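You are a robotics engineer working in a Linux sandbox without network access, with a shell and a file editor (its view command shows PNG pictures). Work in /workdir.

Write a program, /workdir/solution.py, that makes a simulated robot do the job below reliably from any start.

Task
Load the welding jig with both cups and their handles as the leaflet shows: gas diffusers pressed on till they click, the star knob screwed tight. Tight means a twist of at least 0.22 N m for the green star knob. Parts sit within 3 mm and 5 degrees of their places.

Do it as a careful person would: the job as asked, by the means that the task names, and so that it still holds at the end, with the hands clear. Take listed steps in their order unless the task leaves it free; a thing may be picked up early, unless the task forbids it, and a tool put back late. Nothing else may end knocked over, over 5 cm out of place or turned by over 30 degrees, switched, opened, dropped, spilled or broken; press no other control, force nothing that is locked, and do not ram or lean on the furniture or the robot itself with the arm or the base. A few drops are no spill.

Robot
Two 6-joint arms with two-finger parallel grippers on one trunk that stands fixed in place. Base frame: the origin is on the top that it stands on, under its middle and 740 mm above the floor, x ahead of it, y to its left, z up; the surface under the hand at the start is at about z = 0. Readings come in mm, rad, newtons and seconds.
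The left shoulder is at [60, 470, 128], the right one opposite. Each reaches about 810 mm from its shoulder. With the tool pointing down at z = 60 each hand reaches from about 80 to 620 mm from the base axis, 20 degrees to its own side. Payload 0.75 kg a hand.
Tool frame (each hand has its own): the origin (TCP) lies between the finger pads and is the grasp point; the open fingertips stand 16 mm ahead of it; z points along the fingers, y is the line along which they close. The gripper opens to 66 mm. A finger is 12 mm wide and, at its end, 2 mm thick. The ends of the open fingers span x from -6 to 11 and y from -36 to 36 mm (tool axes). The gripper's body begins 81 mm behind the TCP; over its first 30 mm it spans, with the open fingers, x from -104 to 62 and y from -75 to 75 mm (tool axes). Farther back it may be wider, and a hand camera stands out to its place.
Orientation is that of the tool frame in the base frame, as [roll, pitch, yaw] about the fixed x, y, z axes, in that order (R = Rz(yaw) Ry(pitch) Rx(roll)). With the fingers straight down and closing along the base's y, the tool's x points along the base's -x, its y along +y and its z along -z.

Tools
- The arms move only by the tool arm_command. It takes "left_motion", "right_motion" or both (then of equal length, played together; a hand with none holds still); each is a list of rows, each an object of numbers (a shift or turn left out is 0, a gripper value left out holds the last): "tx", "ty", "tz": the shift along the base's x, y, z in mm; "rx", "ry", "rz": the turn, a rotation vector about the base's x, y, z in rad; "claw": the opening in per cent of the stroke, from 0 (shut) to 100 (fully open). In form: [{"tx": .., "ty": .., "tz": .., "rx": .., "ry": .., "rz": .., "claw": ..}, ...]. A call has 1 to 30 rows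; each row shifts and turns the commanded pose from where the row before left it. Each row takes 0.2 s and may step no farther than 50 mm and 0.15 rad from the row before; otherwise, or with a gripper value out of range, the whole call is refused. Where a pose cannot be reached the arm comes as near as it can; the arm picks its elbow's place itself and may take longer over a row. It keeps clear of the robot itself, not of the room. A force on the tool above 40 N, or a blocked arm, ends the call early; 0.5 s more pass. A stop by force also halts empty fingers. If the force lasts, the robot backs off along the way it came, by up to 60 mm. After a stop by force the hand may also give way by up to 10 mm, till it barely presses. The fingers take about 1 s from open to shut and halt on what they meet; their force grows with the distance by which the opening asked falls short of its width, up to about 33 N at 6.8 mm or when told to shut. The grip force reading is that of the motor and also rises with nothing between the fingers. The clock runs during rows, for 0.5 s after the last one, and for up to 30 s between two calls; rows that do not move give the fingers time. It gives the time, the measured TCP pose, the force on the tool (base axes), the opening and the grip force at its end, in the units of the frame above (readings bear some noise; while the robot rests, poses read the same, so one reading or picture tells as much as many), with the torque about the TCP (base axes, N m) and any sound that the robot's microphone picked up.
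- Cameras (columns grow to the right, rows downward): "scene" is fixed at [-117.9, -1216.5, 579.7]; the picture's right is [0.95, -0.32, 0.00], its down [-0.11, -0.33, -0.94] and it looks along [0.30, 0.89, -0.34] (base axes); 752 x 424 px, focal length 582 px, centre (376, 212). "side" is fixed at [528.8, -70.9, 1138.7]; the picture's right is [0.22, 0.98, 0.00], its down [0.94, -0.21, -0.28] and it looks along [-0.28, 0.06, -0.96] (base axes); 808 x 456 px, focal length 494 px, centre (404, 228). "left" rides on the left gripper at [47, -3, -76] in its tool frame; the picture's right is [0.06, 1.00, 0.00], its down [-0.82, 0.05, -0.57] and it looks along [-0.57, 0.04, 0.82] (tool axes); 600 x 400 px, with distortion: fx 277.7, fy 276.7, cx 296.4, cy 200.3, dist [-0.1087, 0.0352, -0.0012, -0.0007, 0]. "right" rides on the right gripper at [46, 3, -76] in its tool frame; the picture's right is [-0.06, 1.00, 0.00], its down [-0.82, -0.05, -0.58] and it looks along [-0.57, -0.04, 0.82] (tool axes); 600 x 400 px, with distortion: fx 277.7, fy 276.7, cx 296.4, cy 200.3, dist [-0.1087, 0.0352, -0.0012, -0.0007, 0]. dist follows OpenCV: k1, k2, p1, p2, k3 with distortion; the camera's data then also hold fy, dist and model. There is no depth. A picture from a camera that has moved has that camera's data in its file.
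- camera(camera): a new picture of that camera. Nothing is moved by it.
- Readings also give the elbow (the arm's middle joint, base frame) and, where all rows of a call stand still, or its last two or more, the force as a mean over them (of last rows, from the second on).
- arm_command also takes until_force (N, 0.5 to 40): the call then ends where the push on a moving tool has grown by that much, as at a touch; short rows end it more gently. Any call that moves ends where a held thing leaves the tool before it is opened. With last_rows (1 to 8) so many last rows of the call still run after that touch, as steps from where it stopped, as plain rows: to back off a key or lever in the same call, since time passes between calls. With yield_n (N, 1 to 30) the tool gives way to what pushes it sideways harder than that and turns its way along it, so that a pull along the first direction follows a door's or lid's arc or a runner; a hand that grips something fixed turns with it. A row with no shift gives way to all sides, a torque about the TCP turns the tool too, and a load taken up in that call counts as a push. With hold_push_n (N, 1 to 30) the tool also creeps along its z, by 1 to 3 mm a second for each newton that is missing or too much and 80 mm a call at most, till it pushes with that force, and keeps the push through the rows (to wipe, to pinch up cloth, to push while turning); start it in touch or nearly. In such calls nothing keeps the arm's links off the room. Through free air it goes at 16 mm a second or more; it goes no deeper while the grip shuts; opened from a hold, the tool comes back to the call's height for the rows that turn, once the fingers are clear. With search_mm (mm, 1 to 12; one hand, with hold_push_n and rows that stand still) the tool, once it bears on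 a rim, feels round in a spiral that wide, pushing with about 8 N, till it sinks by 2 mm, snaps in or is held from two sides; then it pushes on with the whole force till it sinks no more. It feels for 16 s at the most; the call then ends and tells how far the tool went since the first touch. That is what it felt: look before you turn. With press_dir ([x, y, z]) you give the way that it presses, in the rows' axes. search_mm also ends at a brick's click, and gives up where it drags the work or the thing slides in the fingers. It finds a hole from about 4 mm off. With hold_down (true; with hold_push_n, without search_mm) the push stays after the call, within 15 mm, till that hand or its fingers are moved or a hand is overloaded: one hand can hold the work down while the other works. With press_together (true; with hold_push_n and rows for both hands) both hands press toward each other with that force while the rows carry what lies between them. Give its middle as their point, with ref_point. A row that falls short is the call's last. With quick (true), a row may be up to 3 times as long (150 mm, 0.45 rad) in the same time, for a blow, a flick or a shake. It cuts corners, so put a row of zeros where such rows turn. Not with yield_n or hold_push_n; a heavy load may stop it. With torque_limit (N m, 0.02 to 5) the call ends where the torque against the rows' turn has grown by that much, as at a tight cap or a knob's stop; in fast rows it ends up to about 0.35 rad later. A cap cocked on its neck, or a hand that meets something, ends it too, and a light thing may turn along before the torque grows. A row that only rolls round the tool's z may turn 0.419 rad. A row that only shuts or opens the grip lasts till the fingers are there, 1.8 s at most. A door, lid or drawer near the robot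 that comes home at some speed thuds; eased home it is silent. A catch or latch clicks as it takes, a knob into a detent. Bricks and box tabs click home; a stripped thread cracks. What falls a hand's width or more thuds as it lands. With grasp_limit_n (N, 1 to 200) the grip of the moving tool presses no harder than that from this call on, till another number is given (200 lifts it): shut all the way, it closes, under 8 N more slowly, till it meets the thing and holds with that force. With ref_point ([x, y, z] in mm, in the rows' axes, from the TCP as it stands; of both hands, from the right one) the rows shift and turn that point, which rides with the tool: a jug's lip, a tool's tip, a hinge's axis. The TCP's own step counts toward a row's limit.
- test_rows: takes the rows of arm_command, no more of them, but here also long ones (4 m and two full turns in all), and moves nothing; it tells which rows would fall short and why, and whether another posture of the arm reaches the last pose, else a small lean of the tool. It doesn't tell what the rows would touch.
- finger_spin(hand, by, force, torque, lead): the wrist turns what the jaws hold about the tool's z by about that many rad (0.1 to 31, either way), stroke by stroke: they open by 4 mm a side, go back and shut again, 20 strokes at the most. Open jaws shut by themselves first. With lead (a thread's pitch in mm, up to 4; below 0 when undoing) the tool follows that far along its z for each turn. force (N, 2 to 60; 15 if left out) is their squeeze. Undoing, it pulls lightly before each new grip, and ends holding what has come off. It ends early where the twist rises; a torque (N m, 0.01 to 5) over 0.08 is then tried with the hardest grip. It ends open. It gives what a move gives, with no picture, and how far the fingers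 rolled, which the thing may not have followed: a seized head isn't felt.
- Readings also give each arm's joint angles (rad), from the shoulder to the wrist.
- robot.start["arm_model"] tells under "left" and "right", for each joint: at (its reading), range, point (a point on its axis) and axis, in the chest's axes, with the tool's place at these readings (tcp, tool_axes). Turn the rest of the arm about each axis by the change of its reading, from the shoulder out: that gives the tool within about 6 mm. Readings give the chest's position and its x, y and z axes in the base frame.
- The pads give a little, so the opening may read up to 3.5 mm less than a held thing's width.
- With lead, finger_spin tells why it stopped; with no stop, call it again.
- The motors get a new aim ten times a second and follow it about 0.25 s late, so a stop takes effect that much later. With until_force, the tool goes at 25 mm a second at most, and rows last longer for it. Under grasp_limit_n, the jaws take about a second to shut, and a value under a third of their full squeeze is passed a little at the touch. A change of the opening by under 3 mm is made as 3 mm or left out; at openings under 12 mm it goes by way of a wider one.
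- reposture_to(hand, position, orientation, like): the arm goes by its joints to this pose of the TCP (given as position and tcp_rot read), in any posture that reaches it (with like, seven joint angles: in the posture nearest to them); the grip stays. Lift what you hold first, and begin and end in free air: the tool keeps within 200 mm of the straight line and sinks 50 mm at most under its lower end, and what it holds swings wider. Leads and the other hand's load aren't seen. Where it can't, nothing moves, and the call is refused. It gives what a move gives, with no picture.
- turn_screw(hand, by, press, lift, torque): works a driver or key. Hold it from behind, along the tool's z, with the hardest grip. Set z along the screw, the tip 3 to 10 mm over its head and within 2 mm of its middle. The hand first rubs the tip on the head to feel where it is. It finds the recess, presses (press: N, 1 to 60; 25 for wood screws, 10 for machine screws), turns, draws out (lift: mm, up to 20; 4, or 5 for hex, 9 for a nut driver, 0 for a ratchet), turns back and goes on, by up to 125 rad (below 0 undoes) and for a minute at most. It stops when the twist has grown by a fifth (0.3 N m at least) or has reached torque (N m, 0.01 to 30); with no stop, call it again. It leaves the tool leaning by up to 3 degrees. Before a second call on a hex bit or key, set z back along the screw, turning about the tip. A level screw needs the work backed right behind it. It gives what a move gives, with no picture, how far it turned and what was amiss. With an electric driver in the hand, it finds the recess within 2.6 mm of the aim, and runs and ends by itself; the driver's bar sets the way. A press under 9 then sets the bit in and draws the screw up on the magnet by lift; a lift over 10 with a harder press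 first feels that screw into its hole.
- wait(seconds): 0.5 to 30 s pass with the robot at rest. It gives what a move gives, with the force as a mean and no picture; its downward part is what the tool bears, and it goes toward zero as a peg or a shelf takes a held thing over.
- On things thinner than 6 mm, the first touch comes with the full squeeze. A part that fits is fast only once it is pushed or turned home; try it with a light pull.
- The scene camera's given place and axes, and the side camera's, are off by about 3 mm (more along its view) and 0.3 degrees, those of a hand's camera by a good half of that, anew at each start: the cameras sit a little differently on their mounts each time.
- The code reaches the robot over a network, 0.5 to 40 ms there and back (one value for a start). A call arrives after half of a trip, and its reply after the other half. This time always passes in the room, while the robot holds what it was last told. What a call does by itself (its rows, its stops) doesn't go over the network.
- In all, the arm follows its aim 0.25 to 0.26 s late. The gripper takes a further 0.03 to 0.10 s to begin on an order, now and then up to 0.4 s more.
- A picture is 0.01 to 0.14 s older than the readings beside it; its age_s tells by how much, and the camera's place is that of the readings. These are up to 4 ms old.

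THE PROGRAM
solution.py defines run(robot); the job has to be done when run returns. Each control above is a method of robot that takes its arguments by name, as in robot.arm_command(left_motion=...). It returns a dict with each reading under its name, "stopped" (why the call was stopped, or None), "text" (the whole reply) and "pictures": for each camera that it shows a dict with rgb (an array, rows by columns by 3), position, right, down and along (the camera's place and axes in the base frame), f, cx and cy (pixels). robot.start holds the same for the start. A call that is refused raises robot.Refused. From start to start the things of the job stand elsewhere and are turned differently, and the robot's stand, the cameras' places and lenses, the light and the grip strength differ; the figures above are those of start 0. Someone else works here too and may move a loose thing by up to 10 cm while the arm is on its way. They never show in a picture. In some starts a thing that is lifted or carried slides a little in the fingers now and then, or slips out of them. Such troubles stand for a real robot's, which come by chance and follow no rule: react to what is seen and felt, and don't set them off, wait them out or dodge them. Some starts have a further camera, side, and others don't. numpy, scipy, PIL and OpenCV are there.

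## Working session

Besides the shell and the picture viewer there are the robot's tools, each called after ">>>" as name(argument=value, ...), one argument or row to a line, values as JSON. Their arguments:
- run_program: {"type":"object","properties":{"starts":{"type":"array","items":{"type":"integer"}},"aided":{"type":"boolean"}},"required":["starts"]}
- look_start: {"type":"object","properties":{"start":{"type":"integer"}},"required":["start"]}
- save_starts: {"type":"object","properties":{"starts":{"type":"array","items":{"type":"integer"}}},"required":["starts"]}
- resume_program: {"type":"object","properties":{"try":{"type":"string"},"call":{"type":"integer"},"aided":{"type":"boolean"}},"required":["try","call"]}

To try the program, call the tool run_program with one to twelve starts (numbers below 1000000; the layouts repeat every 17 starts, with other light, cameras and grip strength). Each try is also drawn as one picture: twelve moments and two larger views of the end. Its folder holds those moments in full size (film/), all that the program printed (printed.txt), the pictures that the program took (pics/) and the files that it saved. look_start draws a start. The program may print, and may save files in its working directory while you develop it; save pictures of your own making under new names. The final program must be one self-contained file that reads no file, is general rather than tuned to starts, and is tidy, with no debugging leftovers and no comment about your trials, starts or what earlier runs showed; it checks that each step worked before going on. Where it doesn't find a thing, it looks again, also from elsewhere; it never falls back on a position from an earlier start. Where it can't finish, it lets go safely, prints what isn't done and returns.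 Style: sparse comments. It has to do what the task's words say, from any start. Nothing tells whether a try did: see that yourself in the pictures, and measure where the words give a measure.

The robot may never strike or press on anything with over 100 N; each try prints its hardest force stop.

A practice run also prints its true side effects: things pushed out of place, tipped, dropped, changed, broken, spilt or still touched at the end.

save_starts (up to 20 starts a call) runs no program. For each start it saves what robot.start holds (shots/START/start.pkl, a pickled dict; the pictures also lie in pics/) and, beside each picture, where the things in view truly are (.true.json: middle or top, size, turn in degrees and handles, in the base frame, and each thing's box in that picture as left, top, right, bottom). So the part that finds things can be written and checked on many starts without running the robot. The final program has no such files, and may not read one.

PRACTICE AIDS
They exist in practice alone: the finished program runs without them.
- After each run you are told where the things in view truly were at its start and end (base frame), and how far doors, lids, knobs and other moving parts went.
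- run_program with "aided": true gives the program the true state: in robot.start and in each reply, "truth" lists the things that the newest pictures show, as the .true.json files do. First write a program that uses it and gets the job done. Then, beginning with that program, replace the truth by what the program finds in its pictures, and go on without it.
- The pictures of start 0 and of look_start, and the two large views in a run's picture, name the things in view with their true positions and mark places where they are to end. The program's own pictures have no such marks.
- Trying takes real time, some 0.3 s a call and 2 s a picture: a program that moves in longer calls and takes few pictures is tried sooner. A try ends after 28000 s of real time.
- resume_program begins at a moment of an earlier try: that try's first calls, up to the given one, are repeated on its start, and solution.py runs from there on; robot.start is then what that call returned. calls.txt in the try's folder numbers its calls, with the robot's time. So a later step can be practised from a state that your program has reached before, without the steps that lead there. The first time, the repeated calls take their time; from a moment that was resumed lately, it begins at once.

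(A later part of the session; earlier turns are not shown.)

>>> run_program(
  starts=[119,120,121,122,123,130,131,132],
)

```text
start 119: the program ran to its end; ended at 871 s after 581 calls; force stops 0; side effects: none; picture: runs/047_start119/film.png
truly, at the start (base frame, mm): copper nest middle [162.0, 162.0, 9.0], turned 32.0 degrees; blue handle block middle [462.0, 143.0, 23.0], turned 159.0 degrees; small steel cup middle [285.0, 236.0, 31.0], turned 16.0 degrees; small cup handle middle [392.0, 301.0, 6.0], turned 47.0 degrees; red pressure disc middle [478.0, 314.0, 16.0], turned -73.0 degrees; copper nest middle [361.0, -269.0, 9.0], turned 174.0 degrees; blue handle block middle [357.0, -357.0, 23.0], turned -50.0 degrees; small steel cup middle [288.0, -368.0, 31.0], turned 104.0 degrees; small cup handle middle [462.0, -286.0, 6.0], turned -111.0 degrees; red pressure disc middle [498.0, -354.0, 16.0], turned 99.0 degrees; grey clamp bar middle [447.0, 11.0, 6.0], turned -135.0 degrees; brass collar middle [264.0, 147.0, 6.0], turned -109.0 degrees; gas diffuser middle [215.0, 385.0, 27.0], turned -49.0 degrees; gas diffuser middle [169.0, -290.0, 27.0], turned -10.0 degrees; green star knob middle [439.0, -176.0, 12.0], turned 177.0 degrees; leaflet middle [653.0, -69.0, 133.0], turned -88.0 degrees
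truly, at the end (base frame, mm): copper nest middle [310.0, 10.0, 25.0], turned 136.0 degrees; blue handle block middle [310.0, 55.0, 39.0], turned 90.0 degrees; small steel cup middle [310.0, 10.0, 57.0], turned -29.0 degrees; small cup handle middle [310.0, -148.0, 60.0], turned -92.0 degrees; red pressure disc middle [310.0, 10.0, 98.0], turned -117.0 degrees; copper nest middle [310.0, -110.0, 25.0], turned 99.0 degrees; blue handle block middle [310.0, -155.0, 39.0], turned -90.0 degrees; small steel cup middle [310.0, -110.0, 57.0], turned 165.0 degrees; small cup handle middle [310.0, 48.0, 60.0], turned 92.0 degrees; red pressure disc middle [310.0, -109.0, 98.0], turned 144.0 degrees; grey clamp bar middle [309.0, -50.0, 104.0], turned -90.0 degrees; brass collar middle [310.0, -50.0, 116.0], turned -109.0 degrees; gas diffuser middle [353.0, 50.0, 48.0], turned -19.0 degrees; gas diffuser middle [353.0, -150.0, 48.0], turned -86.0 degrees; green star knob middle [310.0, -50.0, 134.0], turned 138.0 degrees
All parts are seated.
The star knob is tight.

start 120: the program ran to its end; ended at 853 s after 552 calls; force stops 0; side effects: none; picture: runs/047_start120/film.png
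truly, at the start (base frame, mm): copper nest middle [459.0, -107.0, 9.0], turned 170.0 degrees; blue handle block middle [466.0, 53.0, 23.0], turned 176.0 degrees; small steel cup middle [440.0, 259.0, 31.0], turned 15.0 degrees; small cup handle middle [326.0, 258.0, 6.0], turned 52.0 degrees; red pressure disc middle [356.0, 177.0, 16.0], turned 76.0 degrees; copper nest middle [494.0, -577.0, 9.0], turned -57.0 degrees; blue handle block middle [432.0, -183.0, 23.0], turned 11.0 degrees; small steel cup middle [568.0, -371.0, 31.0], turned 14.0 degrees; small cup handle middle [409.0, -328.0, 6.0], turned -123.0 degrees; red pressure disc middle [495.0, -453.0, 16.0], turned -77.0 degrees; grey clamp bar middle [186.0, -318.0, 6.0], turned -144.0 degrees; brass collar middle [265.0, 215.0, 6.0], turned -30.0 degrees; gas diffuser middle [280.0, 93.0, 27.0], turned 0.0 degrees; gas diffuser middle [411.0, -473.0, 27.0], turned 173.0 degrees; green star knob middle [231.0, -426.0, 12.0], turned 100.0 degrees; espresso mug middle [665.0, 473.0, 31.0], turned 110.0 degrees
truly, at the end (base frame, mm): copper nest middle [310.0, -40.0, 25.0], turned 20.0 degrees; blue handle block middle [310.0, 5.0, 39.0], turned 90.0 degrees; small steel cup middle [311.0, -40.0, 57.0], turned 132.0 degrees; small cup handle middle [310.0, -2.0, 60.0], turned 90.0 degrees; red pressure disc middle [311.0, -40.0, 98.0], turned 61.0 degrees; copper nest middle [310.0, -160.0, 25.0], turned -87.0 degrees; blue handle block middle [310.0, -206.0, 39.0], turned -90.0 degrees; small steel cup middle [310.0, -160.0, 57.0], turned -150.0 degrees; small cup handle middle [310.0, -198.0, 60.0], turned -90.0 degrees; red pressure disc middle [310.0, -160.0, 98.0], turned -34.0 degrees;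 grey clamp bar middle [311.0, -99.0, 104.0], turned -90.0 degrees; brass collar middle [310.0, -100.0, 116.0], turned -15.0 degrees; gas diffuser middle [353.0, 0.0, 48.0], turned 59.0 degrees; gas diffuser middle [353.0, -200.0, 48.0], turned 157.0 degrees; green star knob middle [310.0, -100.0, 134.0], turned 44.0 degrees
the blue handle block does not lie where it did
the right arm stopped: stopped in row 4 (right hand): the held thing left the tool; the commanded pose is now the measured one
All parts are seated.
The star knob is tight.

start 121: the program ran to its end; ended at 843 s after 758 calls; force stops 0; side effects: none; picture: runs/047_start121/film.png
truly, at the start (base frame, mm): copper nest middle [57.0, 179.0, 9.0], turned 48.0 degrees; blue handle block middle [84.0, 336.0, 23.0], turned 50.0 degrees; small steel cup middle [204.0, 275.0, 31.0], turned -83.0 degrees; small cup handle middle [306.0, 184.0, 6.0], turned 52.0 degrees; red pressure disc middle [373.0, 395.0, 16.0], turned -9.0 degrees; copper nest middle [29.0, -327.0, 9.0], turned 87.0 degrees; blue handle block middle [401.0, 12.0, 23.0], turned -25.0 degrees; small steel cup middle [493.0, -370.0, 31.0], turned -87.0 degrees; small cup handle middle [337.0, -318.0, 6.0], turned -99.0 degrees; red pressure disc middle [264.0, -391.0, 16.0], turned -27.0 degrees; grey clamp bar middle [165.0, -244.0, 6.0], turned -112.0 degrees; brass collar middle [90.0, 7.0, 6.0], turned -107.0 degrees; gas diffuser middle [376.0, 230.0, 27.0], turned 136.0 degrees; gas diffuser middle [250.0, -194.0, 27.0], turned -76.0 degrees; green star knob middle [393.0, -110.0, 12.0], turned 101.0 degrees; leaflet middle [549.0, 81.0, 133.0], turned -93.0 degrees
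truly, at the end (base frame, mm): copper nest middle [210.0, 60.0, 25.0], turned -177.0 degrees; blue handle block middle [210.0, -105.0, 39.0], turned -90.0 degrees; small steel cup middle [210.0, 60.0, 57.0], turned -128.0 degrees; small cup handle middle [210.0, 99.0, 60.0], turned 90.0 degrees; red pressure disc middle [209.0, 61.0, 98.0], turned -69.0 degrees; copper nest middle [210.0, -60.0, 25.0], turned -63.0 degrees; blue handle block middle [210.0, 105.0, 39.0], turned 90.0 degrees; small steel cup middle [210.0, -60.0, 57.0], turned -11.0 degrees; small cup handle middle [210.0, -98.0, 60.0], turned -92.0 degrees; red pressure disc middle [210.0, -59.0, 98.0], turned 19.0 degrees; grey clamp bar middle [210.0, 0.0, 104.0], turned -90.0 degrees; brass collar middle [210.0, 0.0, 116.0], turned -31.0 degrees; gas diffuser middle [253.0, 100.0, 48.0], turned -164.0 degrees; gas diffuser middle [253.0, -100.0, 48.0], turned -151.0 degrees; green star knob middle [210.0, 0.0, 134.0], turned 37.0 degrees; espresso mug middle [565.0, 573.0, 31.0], turned 110.0 degrees
All parts are seated.
The star knob is tight.

start 122: the program ran to its end; ended at 811 s after 520 calls; force stops 0; side effects: none; picture: runs/047_start122/film.png
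truly, at the start (base frame, mm): copper nest middle [487.0, 350.0, 9.0], turned 32.0 degrees; blue handle block middle [385.0, 162.0, 23.0], turned -170.0 degrees; small steel cup middle [407.0, 504.0, 31.0], turned 118.0 degrees; small cup handle middle [300.0, 195.0, 6.0], turned 91.0 degrees; red pressure disc middle [210.0, 246.0, 16.0], turned 68.0 degrees; copper nest middle [377.0, 42.0, 9.0], turned 74.0 degrees; blue handle block middle [321.0, -193.0, 23.0], turned 142.0 degrees; small steel cup middle [266.0, -272.0, 31.0], turned 168.0 degrees; small cup handle middle [364.0, -318.0, 6.0], turned -80.0 degrees; red pressure disc middle [257.0, -400.0, 16.0], turned -100.0 degrees; grey clamp bar middle [113.0, 223.0, 6.0], turned 63.0 degrees; brass collar middle [369.0, 365.0, 6.0], turned -97.0 degrees; gas diffuser middle [451.0, 95.0, 27.0], turned 95.0 degrees; gas diffuser middle [424.0, -223.0, 27.0], turned -46.0 degrees; green star knob middle [495.0, -336.0, 12.0], turned 46.0 degrees; leaflet middle [619.0, -19.0, 133.0], turned -81.0 degrees
truly, at the end (base frame, mm): copper nest middle [260.0, 60.0, 25.0], turned 92.0 degrees; blue handle block middle [260.0, 106.0, 39.0], turned 90.0 degrees; small steel cup middle [260.0, 60.0, 57.0], turned 31.0 degrees; small cup handle middle [260.0, 99.0, 60.0], turned 91.0 degrees; red pressure disc middle [260.0, 60.0, 98.0], turned 53.0 degrees; copper nest middle [260.0, -60.0, 25.0], turned 74.0 degrees; blue handle block middle [260.0, -105.0, 39.0], turned -90.0 degrees; small steel cup middle [260.0, -59.0, 57.0], turned -147.0 degrees; small cup handle middle [260.0, -97.0, 60.0], turned -91.0 degrees; red pressure disc middle [260.0, -60.0, 98.0], turned -55.0 degrees; grey clamp bar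 middle [259.0, 1.0, 104.0], turned 90.0 degrees; brass collar middle [260.0, 0.0, 116.0], turned -155.0 degrees; gas diffuser middle [303.0, 100.0, 48.0], turned -25.0 degrees; gas diffuser middle [303.0, -100.0, 48.0], turned -92.0 degrees; green star knob middle [260.0, 0.0, 134.0], turned -3.0 degrees; espresso mug middle [615.0, 573.0, 31.0], turned 110.0 degrees
All parts are seated.
The star knob is tight.

start 123: the program ran to its end; ended at 824 s after 618 calls; force stops 0; side effects: none; picture: runs/047_start123/film.png
truly, at the start (base frame, mm): copper nest middle [202.0, 460.0, 9.0], turned -9.0 degrees; blue handle block middle [431.0, -71.0, 23.0], turned -46.0 degrees; small steel cup middle [287.0, 284.0, 31.0], turned -149.0 degrees; small cup handle middle [305.0, 360.0, 6.0], turned 115.0 degrees; red pressure disc middle [466.0, 166.0, 16.0], turned 4.0 degrees; copper nest middle [261.0, -222.0, 9.0], turned 78.0 degrees; blue handle block middle [267.0, -364.0, 23.0], turned -1.0 degrees; small steel cup middle [122.0, -175.0, 31.0], turned 49.0 degrees; small cup handle middle [342.0, -169.0, 6.0], turned -103.0 degrees; red pressure disc middle [412.0, -158.0, 16.0], turned -82.0 degrees; grey clamp bar middle [405.0, 50.0, 6.0], turned -88.0 degrees; brass collar middle [438.0, 227.0, 6.0], turned -148.0 degrees; gas diffuser middle [112.0, 194.0, 27.0], turned -149.0 degrees; gas diffuser middle [185.0, -186.0, 27.0], turned 93.0 degrees; green star knob middle [91.0, -278.0, 12.0], turned -149.0 degrees; leaflet middle [612.0, 62.0, 133.0], turned -91.0 degrees
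truly, at the end (base frame, mm): copper nest middle [260.0, 110.0, 25.0], turned 51.0 degrees; blue handle block middle [260.0, 155.0, 39.0], turned 90.0 degrees; small steel cup middle [260.0, 109.0, 57.0], turned 167.0 degrees; small cup handle middle [260.0, 149.0, 60.0], turned 90.0 degrees; red pressure disc middle [260.0, 110.0, 98.0], turned -11.0 degrees; copper nest middle [260.0, -10.0, 25.0], turned -11.0 degrees; blue handle block middle [260.0, -56.0, 39.0], turned -90.0 degrees; small steel cup middle [260.0, -9.0, 57.0], turned 65.0 degrees; small cup handle middle [259.0, -48.0, 60.0], turned -89.0 degrees; red pressure disc middle [260.0, -9.0, 98.0], turned 7.0 degrees; grey clamp bar middle [259.0, 51.0, 104.0], turned -90.0 degrees; brass collar middle [260.0, 50.0, 116.0], turned 167.0 degrees; gas diffuser middle [303.0, 150.0, 48.0], turned -59.0 degrees; gas diffuser middle [303.0, -50.0, 48.0], turned 64.0 degrees; green star knob middle [260.0, 50.0, 134.0], turned 148.0 degrees; espresso mug middle [623.0, 407.0, 31.0], turned -75.0 degrees
All parts are seated.
The star knob is tight.

start 130: the program ran to its end; ended at 805 s after 623 calls; force stops 0; side effects: none; picture: runs/047_start130/film.png
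truly, at the start (base frame, mm): copper nest middle [197.0, 379.0, 9.0], turned 58.0 degrees; blue handle block middle [430.0, 62.0, 23.0], turned -119.0 degrees; small steel cup middle [170.0, 121.0, 31.0], turned 62.0 degrees; small cup handle middle [329.0, 223.0, 6.0], turned 77.0 degrees; red pressure disc middle [274.0, 111.0, 16.0], turned -40.0 degrees; copper nest middle [425.0, -223.0, 9.0], turned 99.0 degrees; blue handle block middle [337.0, -307.0, 23.0], turned -19.0 degrees; small steel cup middle [201.0, -473.0, 31.0], turned 53.0 degrees; small cup handle middle [246.0, -372.0, 6.0], turned -76.0 degrees; red pressure disc middle [507.0, -343.0, 16.0], turned 0.0 degrees; grey clamp bar middle [399.0, -55.0, 6.0], turned -125.0 degrees; brass collar middle [360.0, 50.0, 6.0], turned -32.0 degrees; gas diffuser middle [355.0, 140.0, 27.0], turned 48.0 degrees; gas diffuser middle [234.0, -548.0, 27.0], turned -122.0 degrees; green star knob middle [391.0, -455.0, 12.0], turned -178.0 degrees; leaflet middle [591.0, -78.0, 133.0], turned -91.0 degrees
truly, at the end (base frame, mm): copper nest middle [260.0, -40.0, 25.0], turned 147.0 degrees; blue handle block middle [260.0, 6.0, 39.0], turned 90.0 degrees; small steel cup middle [260.0, -40.0, 57.0], turned 47.0 degrees; small cup handle middle [260.0, 0.0, 60.0], turned 90.0 degrees; red pressure disc middle [260.0, -40.0, 98.0], turned -55.0 degrees; copper nest middle [260.0, -160.0, 25.0], turned -8.0 degrees; blue handle block middle [260.0, -205.0, 39.0], turned -90.0 degrees; small steel cup middle [260.0, -159.0, 57.0], turned 143.0 degrees; small cup handle middle [260.0, -198.0, 60.0], turned -91.0 degrees; red pressure disc middle [260.0, -160.0, 98.0], turned 144.0 degrees; grey clamp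 bar middle [259.0, -101.0, 104.0], turned -90.0 degrees; brass collar middle [260.0, -100.0, 116.0], turned 29.0 degrees; gas diffuser middle [303.0, 0.0, 48.0], turned -72.0 degrees; gas diffuser middle [303.0, -200.0, 48.0], turned -106.0 degrees; green star knob middle [260.0, -100.0, 134.0], turned -156.0 degrees; espresso mug middle [615.0, 473.0, 31.0], turned 110.0 degrees
All parts are seated.
The star knob is tight.

start 131: the program ran to its end; ended at 820 s after 723 calls; force stops 0; side effects: none; picture: runs/047_start131/film.png
truly, at the start (base frame, mm): copper nest middle [305.0, 166.0, 9.0], turned 31.0 degrees; blue handle block middle [333.0, 316.0, 23.0], turned 121.0 degrees; small steel cup middle [188.0, 262.0, 31.0], turned 125.0 degrees; small cup handle middle [504.0, 188.0, 6.0], turned 114.0 degrees; red pressure disc middle [178.0, 390.0, 16.0], turned 112.0 degrees; copper nest middle [464.0, -365.0, 9.0], turned -45.0 degrees; blue handle block middle [259.0, -362.0, 23.0], turned -59.0 degrees; small steel cup middle [198.0, -487.0, 31.0], turned -30.0 degrees; small cup handle middle [345.0, -366.0, 6.0], turned -83.0 degrees; red pressure disc middle [105.0, -218.0, 16.0], turned 169.0 degrees; grey clamp bar middle [411.0, -137.0, 6.0], turned -115.0 degrees; brass collar middle [102.0, 57.0, 6.0], turned 144.0 degrees; gas diffuser middle [614.0, 226.0, 27.0], turned -74.0 degrees; gas diffuser middle [393.0, -401.0, 27.0], turned 164.0 degrees; green star knob middle [257.0, -287.0, 12.0], turned 124.0 degrees
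truly, at the end (base frame, mm): copper nest middle [260.0, 10.0, 25.0], turned 123.0 degrees; blue handle block middle [260.0, 56.0, 39.0], turned 90.0 degrees; small steel cup middle [260.0, 10.0, 57.0], turned 96.0 degrees; small cup handle middle [259.0, 49.0, 60.0], turned 90.0 degrees; red pressure disc middle [260.0, 10.0, 98.0], turned -173.0 degrees; copper nest middle [260.0, -110.0, 25.0], turned -93.0 degrees; blue handle block middle [260.0, -155.0, 39.0], turned -90.0 degrees; small steel cup middle [260.0, -110.0, 57.0], turned 60.0 degrees; small cup handle middle [260.0, -148.0, 60.0], turned -92.0 degrees; red pressure disc middle [260.0, -110.0, 98.0], turned 154.0 degrees; grey clamp bar middle [260.0, -51.0, 104.0], turned -90.0 degrees; brass collar middle [260.0, -50.0, 116.0], turned 145.0 degrees; gas diffuser middle [303.0, 50.0, 48.0], turned 120.0 degrees; gas diffuser middle [303.0, -150.0, 48.0], turned 133.0 degrees; green star knob middle [260.0, -50.0, 134.0], turned 101.0 degrees; espresso mug middle [615.0, 523.0, 31.0], turned 110.0 degrees
All parts are seated.
The star knob is tight.

start 132: the program ran to its end; ended at 1012 s after 811 calls; force stops 0; side effects: none; picture: runs/047_start132/film.png
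truly, at the start (base frame, mm): copper nest middle [367.0, 250.0, 9.0], turned -49.0 degrees; blue handle block middle [520.0, 169.0, 23.0], turned 179.0 degrees; small steel cup middle [321.0, 93.0, 31.0], turned -24.0 degrees; small cup handle middle [330.0, 173.0, 6.0], turned 72.0 degrees; red pressure disc middle [202.0, 133.0, 16.0], turned -75.0 degrees; copper nest middle [423.0, -198.0, 9.0], turned -75.0 degrees; blue handle block middle [225.0, -524.0, 23.0], turned 86.0 degrees; small steel cup middle [427.0, -326.0, 31.0], turned 175.0 degrees; small cup handle middle [405.0, -411.0, 6.0], turned -91.0 degrees; red pressure disc middle [390.0, -517.0, 16.0], turned -14.0 degrees; grey clamp bar middle [489.0, 48.0, 6.0], turned -91.0 degrees; brass collar middle [436.0, 36.0, 6.0], turned 40.0 degrees; gas diffuser middle [116.0, 257.0, 27.0], turned 80.0 degrees; gas diffuser middle [209.0, -609.0, 27.0], turned -45.0 degrees; green star knob middle [508.0, -410.0, 12.0], turned 51.0 degrees; leaflet middle [650.0, -245.0, 133.0], turned -90.0 degrees
truly, at the end (base frame, mm): copper nest middle [310.0, -90.0, 25.0], turned 146.0 degrees; blue handle block middle [310.0, -45.0, 39.0], turned 89.0 degrees; small steel cup middle [311.0, -210.0, 57.0], turned 10.0 degrees; small cup handle middle [309.0, -51.0, 60.0], turned 90.0 degrees; red pressure disc middle [311.0, -210.0, 98.0], turned -105.0 degrees; copper nest middle [310.0, -210.0, 25.0], turned -135.0 degrees; blue handle block middle [310.0, -255.0, 39.0], turned -90.0 degrees; small steel cup middle [310.0, -90.0, 57.0], turned 75.0 degrees; small cup handle middle [310.0, -249.0, 60.0], turned -91.0 degrees; red pressure disc middle [310.0, -90.0, 98.0], turned 61.0 degrees; grey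 clamp bar middle [310.0, -150.0, 104.0], turned 90.0 degrees; brass collar middle [310.0, -150.0, 116.0], turned 40.0 degrees; gas diffuser middle [353.0, -250.0, 48.0], turned 141.0 degrees; gas diffuser middle [353.0, -50.0, 48.0], turned -123.0 degrees; green star knob middle [310.0, -150.0, 134.0], turned -19.0 degrees
the copper nest does not lie where it did
the right arm stopped: stopped in row 9 (right hand): the held thing left the tool; the commanded pose is now the measured one
the steel cup has slid in the fingers
All parts are seated.
The star knob is tight.
```

View /workdir/runs/047_start132/film.png

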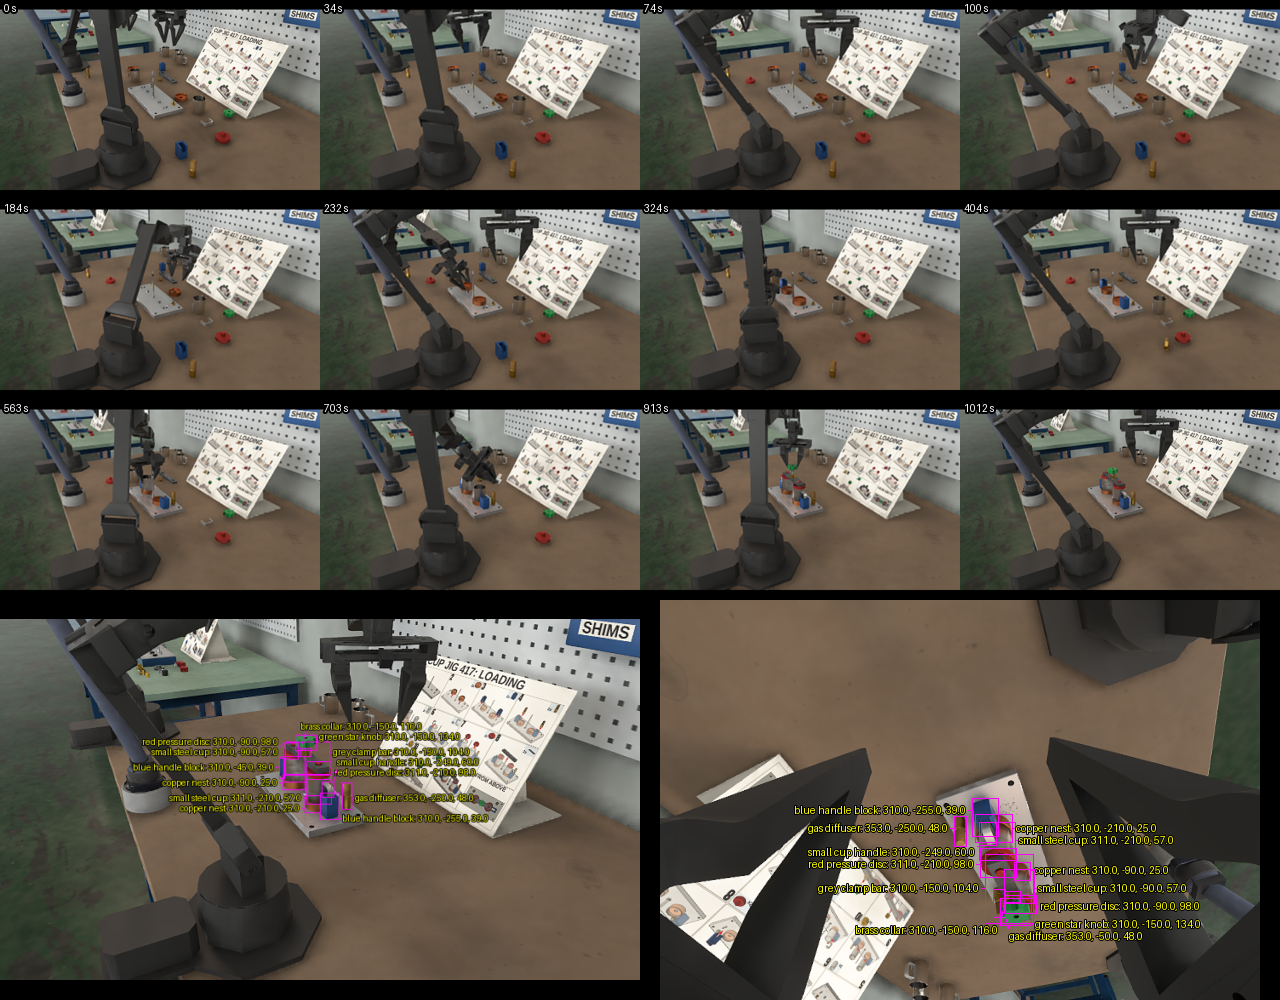

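```bash
cd /workdir && md5sum solution.py runs/046_start107/solution.py runs/047_start132/solution.py && grep -c "dbg\|open(\|pickle\|truth" solution.py; grep -n "^import\|^from" solution.py; grep -v "All parts are seated\|knob is tight" runs/04[67]_*/printed.txt | cut -c1-150
```

```text
bb5ba608be83d63fa7e5ae0fcaab6772  solution.py
bb5ba608be83d63fa7e5ae0fcaab6772  runs/046_start107/solution.py
bb5ba608be83d63fa7e5ae0fcaab6772  runs/047_start132/solution.py
0
7:import collections
8:import contextlib
9:import functools
10:import itertools
11:import re
13:import cv2
14:import numpy as np
15:from scipy.spatial import ConvexHull, cKDTree
16:from scipy.spatial.transform import Rotation
runs/046_start107/printed.txt:the cup handle does not lie where it did
runs/046_start109/printed.txt:the copper nest does not lie where it did
runs/046_start111/printed.txt:the brass collar does not lie where it did
runs/046_start112/printed.txt:the left arm stopped: stopped in row 6 (left hand): the held thing left the tool; the commanded pose is now the measured
runs/046_start117/printed.txt:the copper nest does not lie where it did
runs/046_start118/printed.txt:the copper nest does not lie where it did
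runs/047_start120/printed.txt:the blue handle block does not lie where it did
runs/047_start120/printed.txt:the right arm stopped: stopped in row 4 (right hand): the held thing left the tool; the commanded pose is now the measur
runs/047_start132/printed.txt:the copper nest does not lie where it did
runs/047_start132/printed.txt:the right arm stopped: stopped in row 9 (right hand): the held thing left the tool; the commanded pose is now the measur
runs/047_start132/printed.txt:the steel cup has slid in the fingers
```

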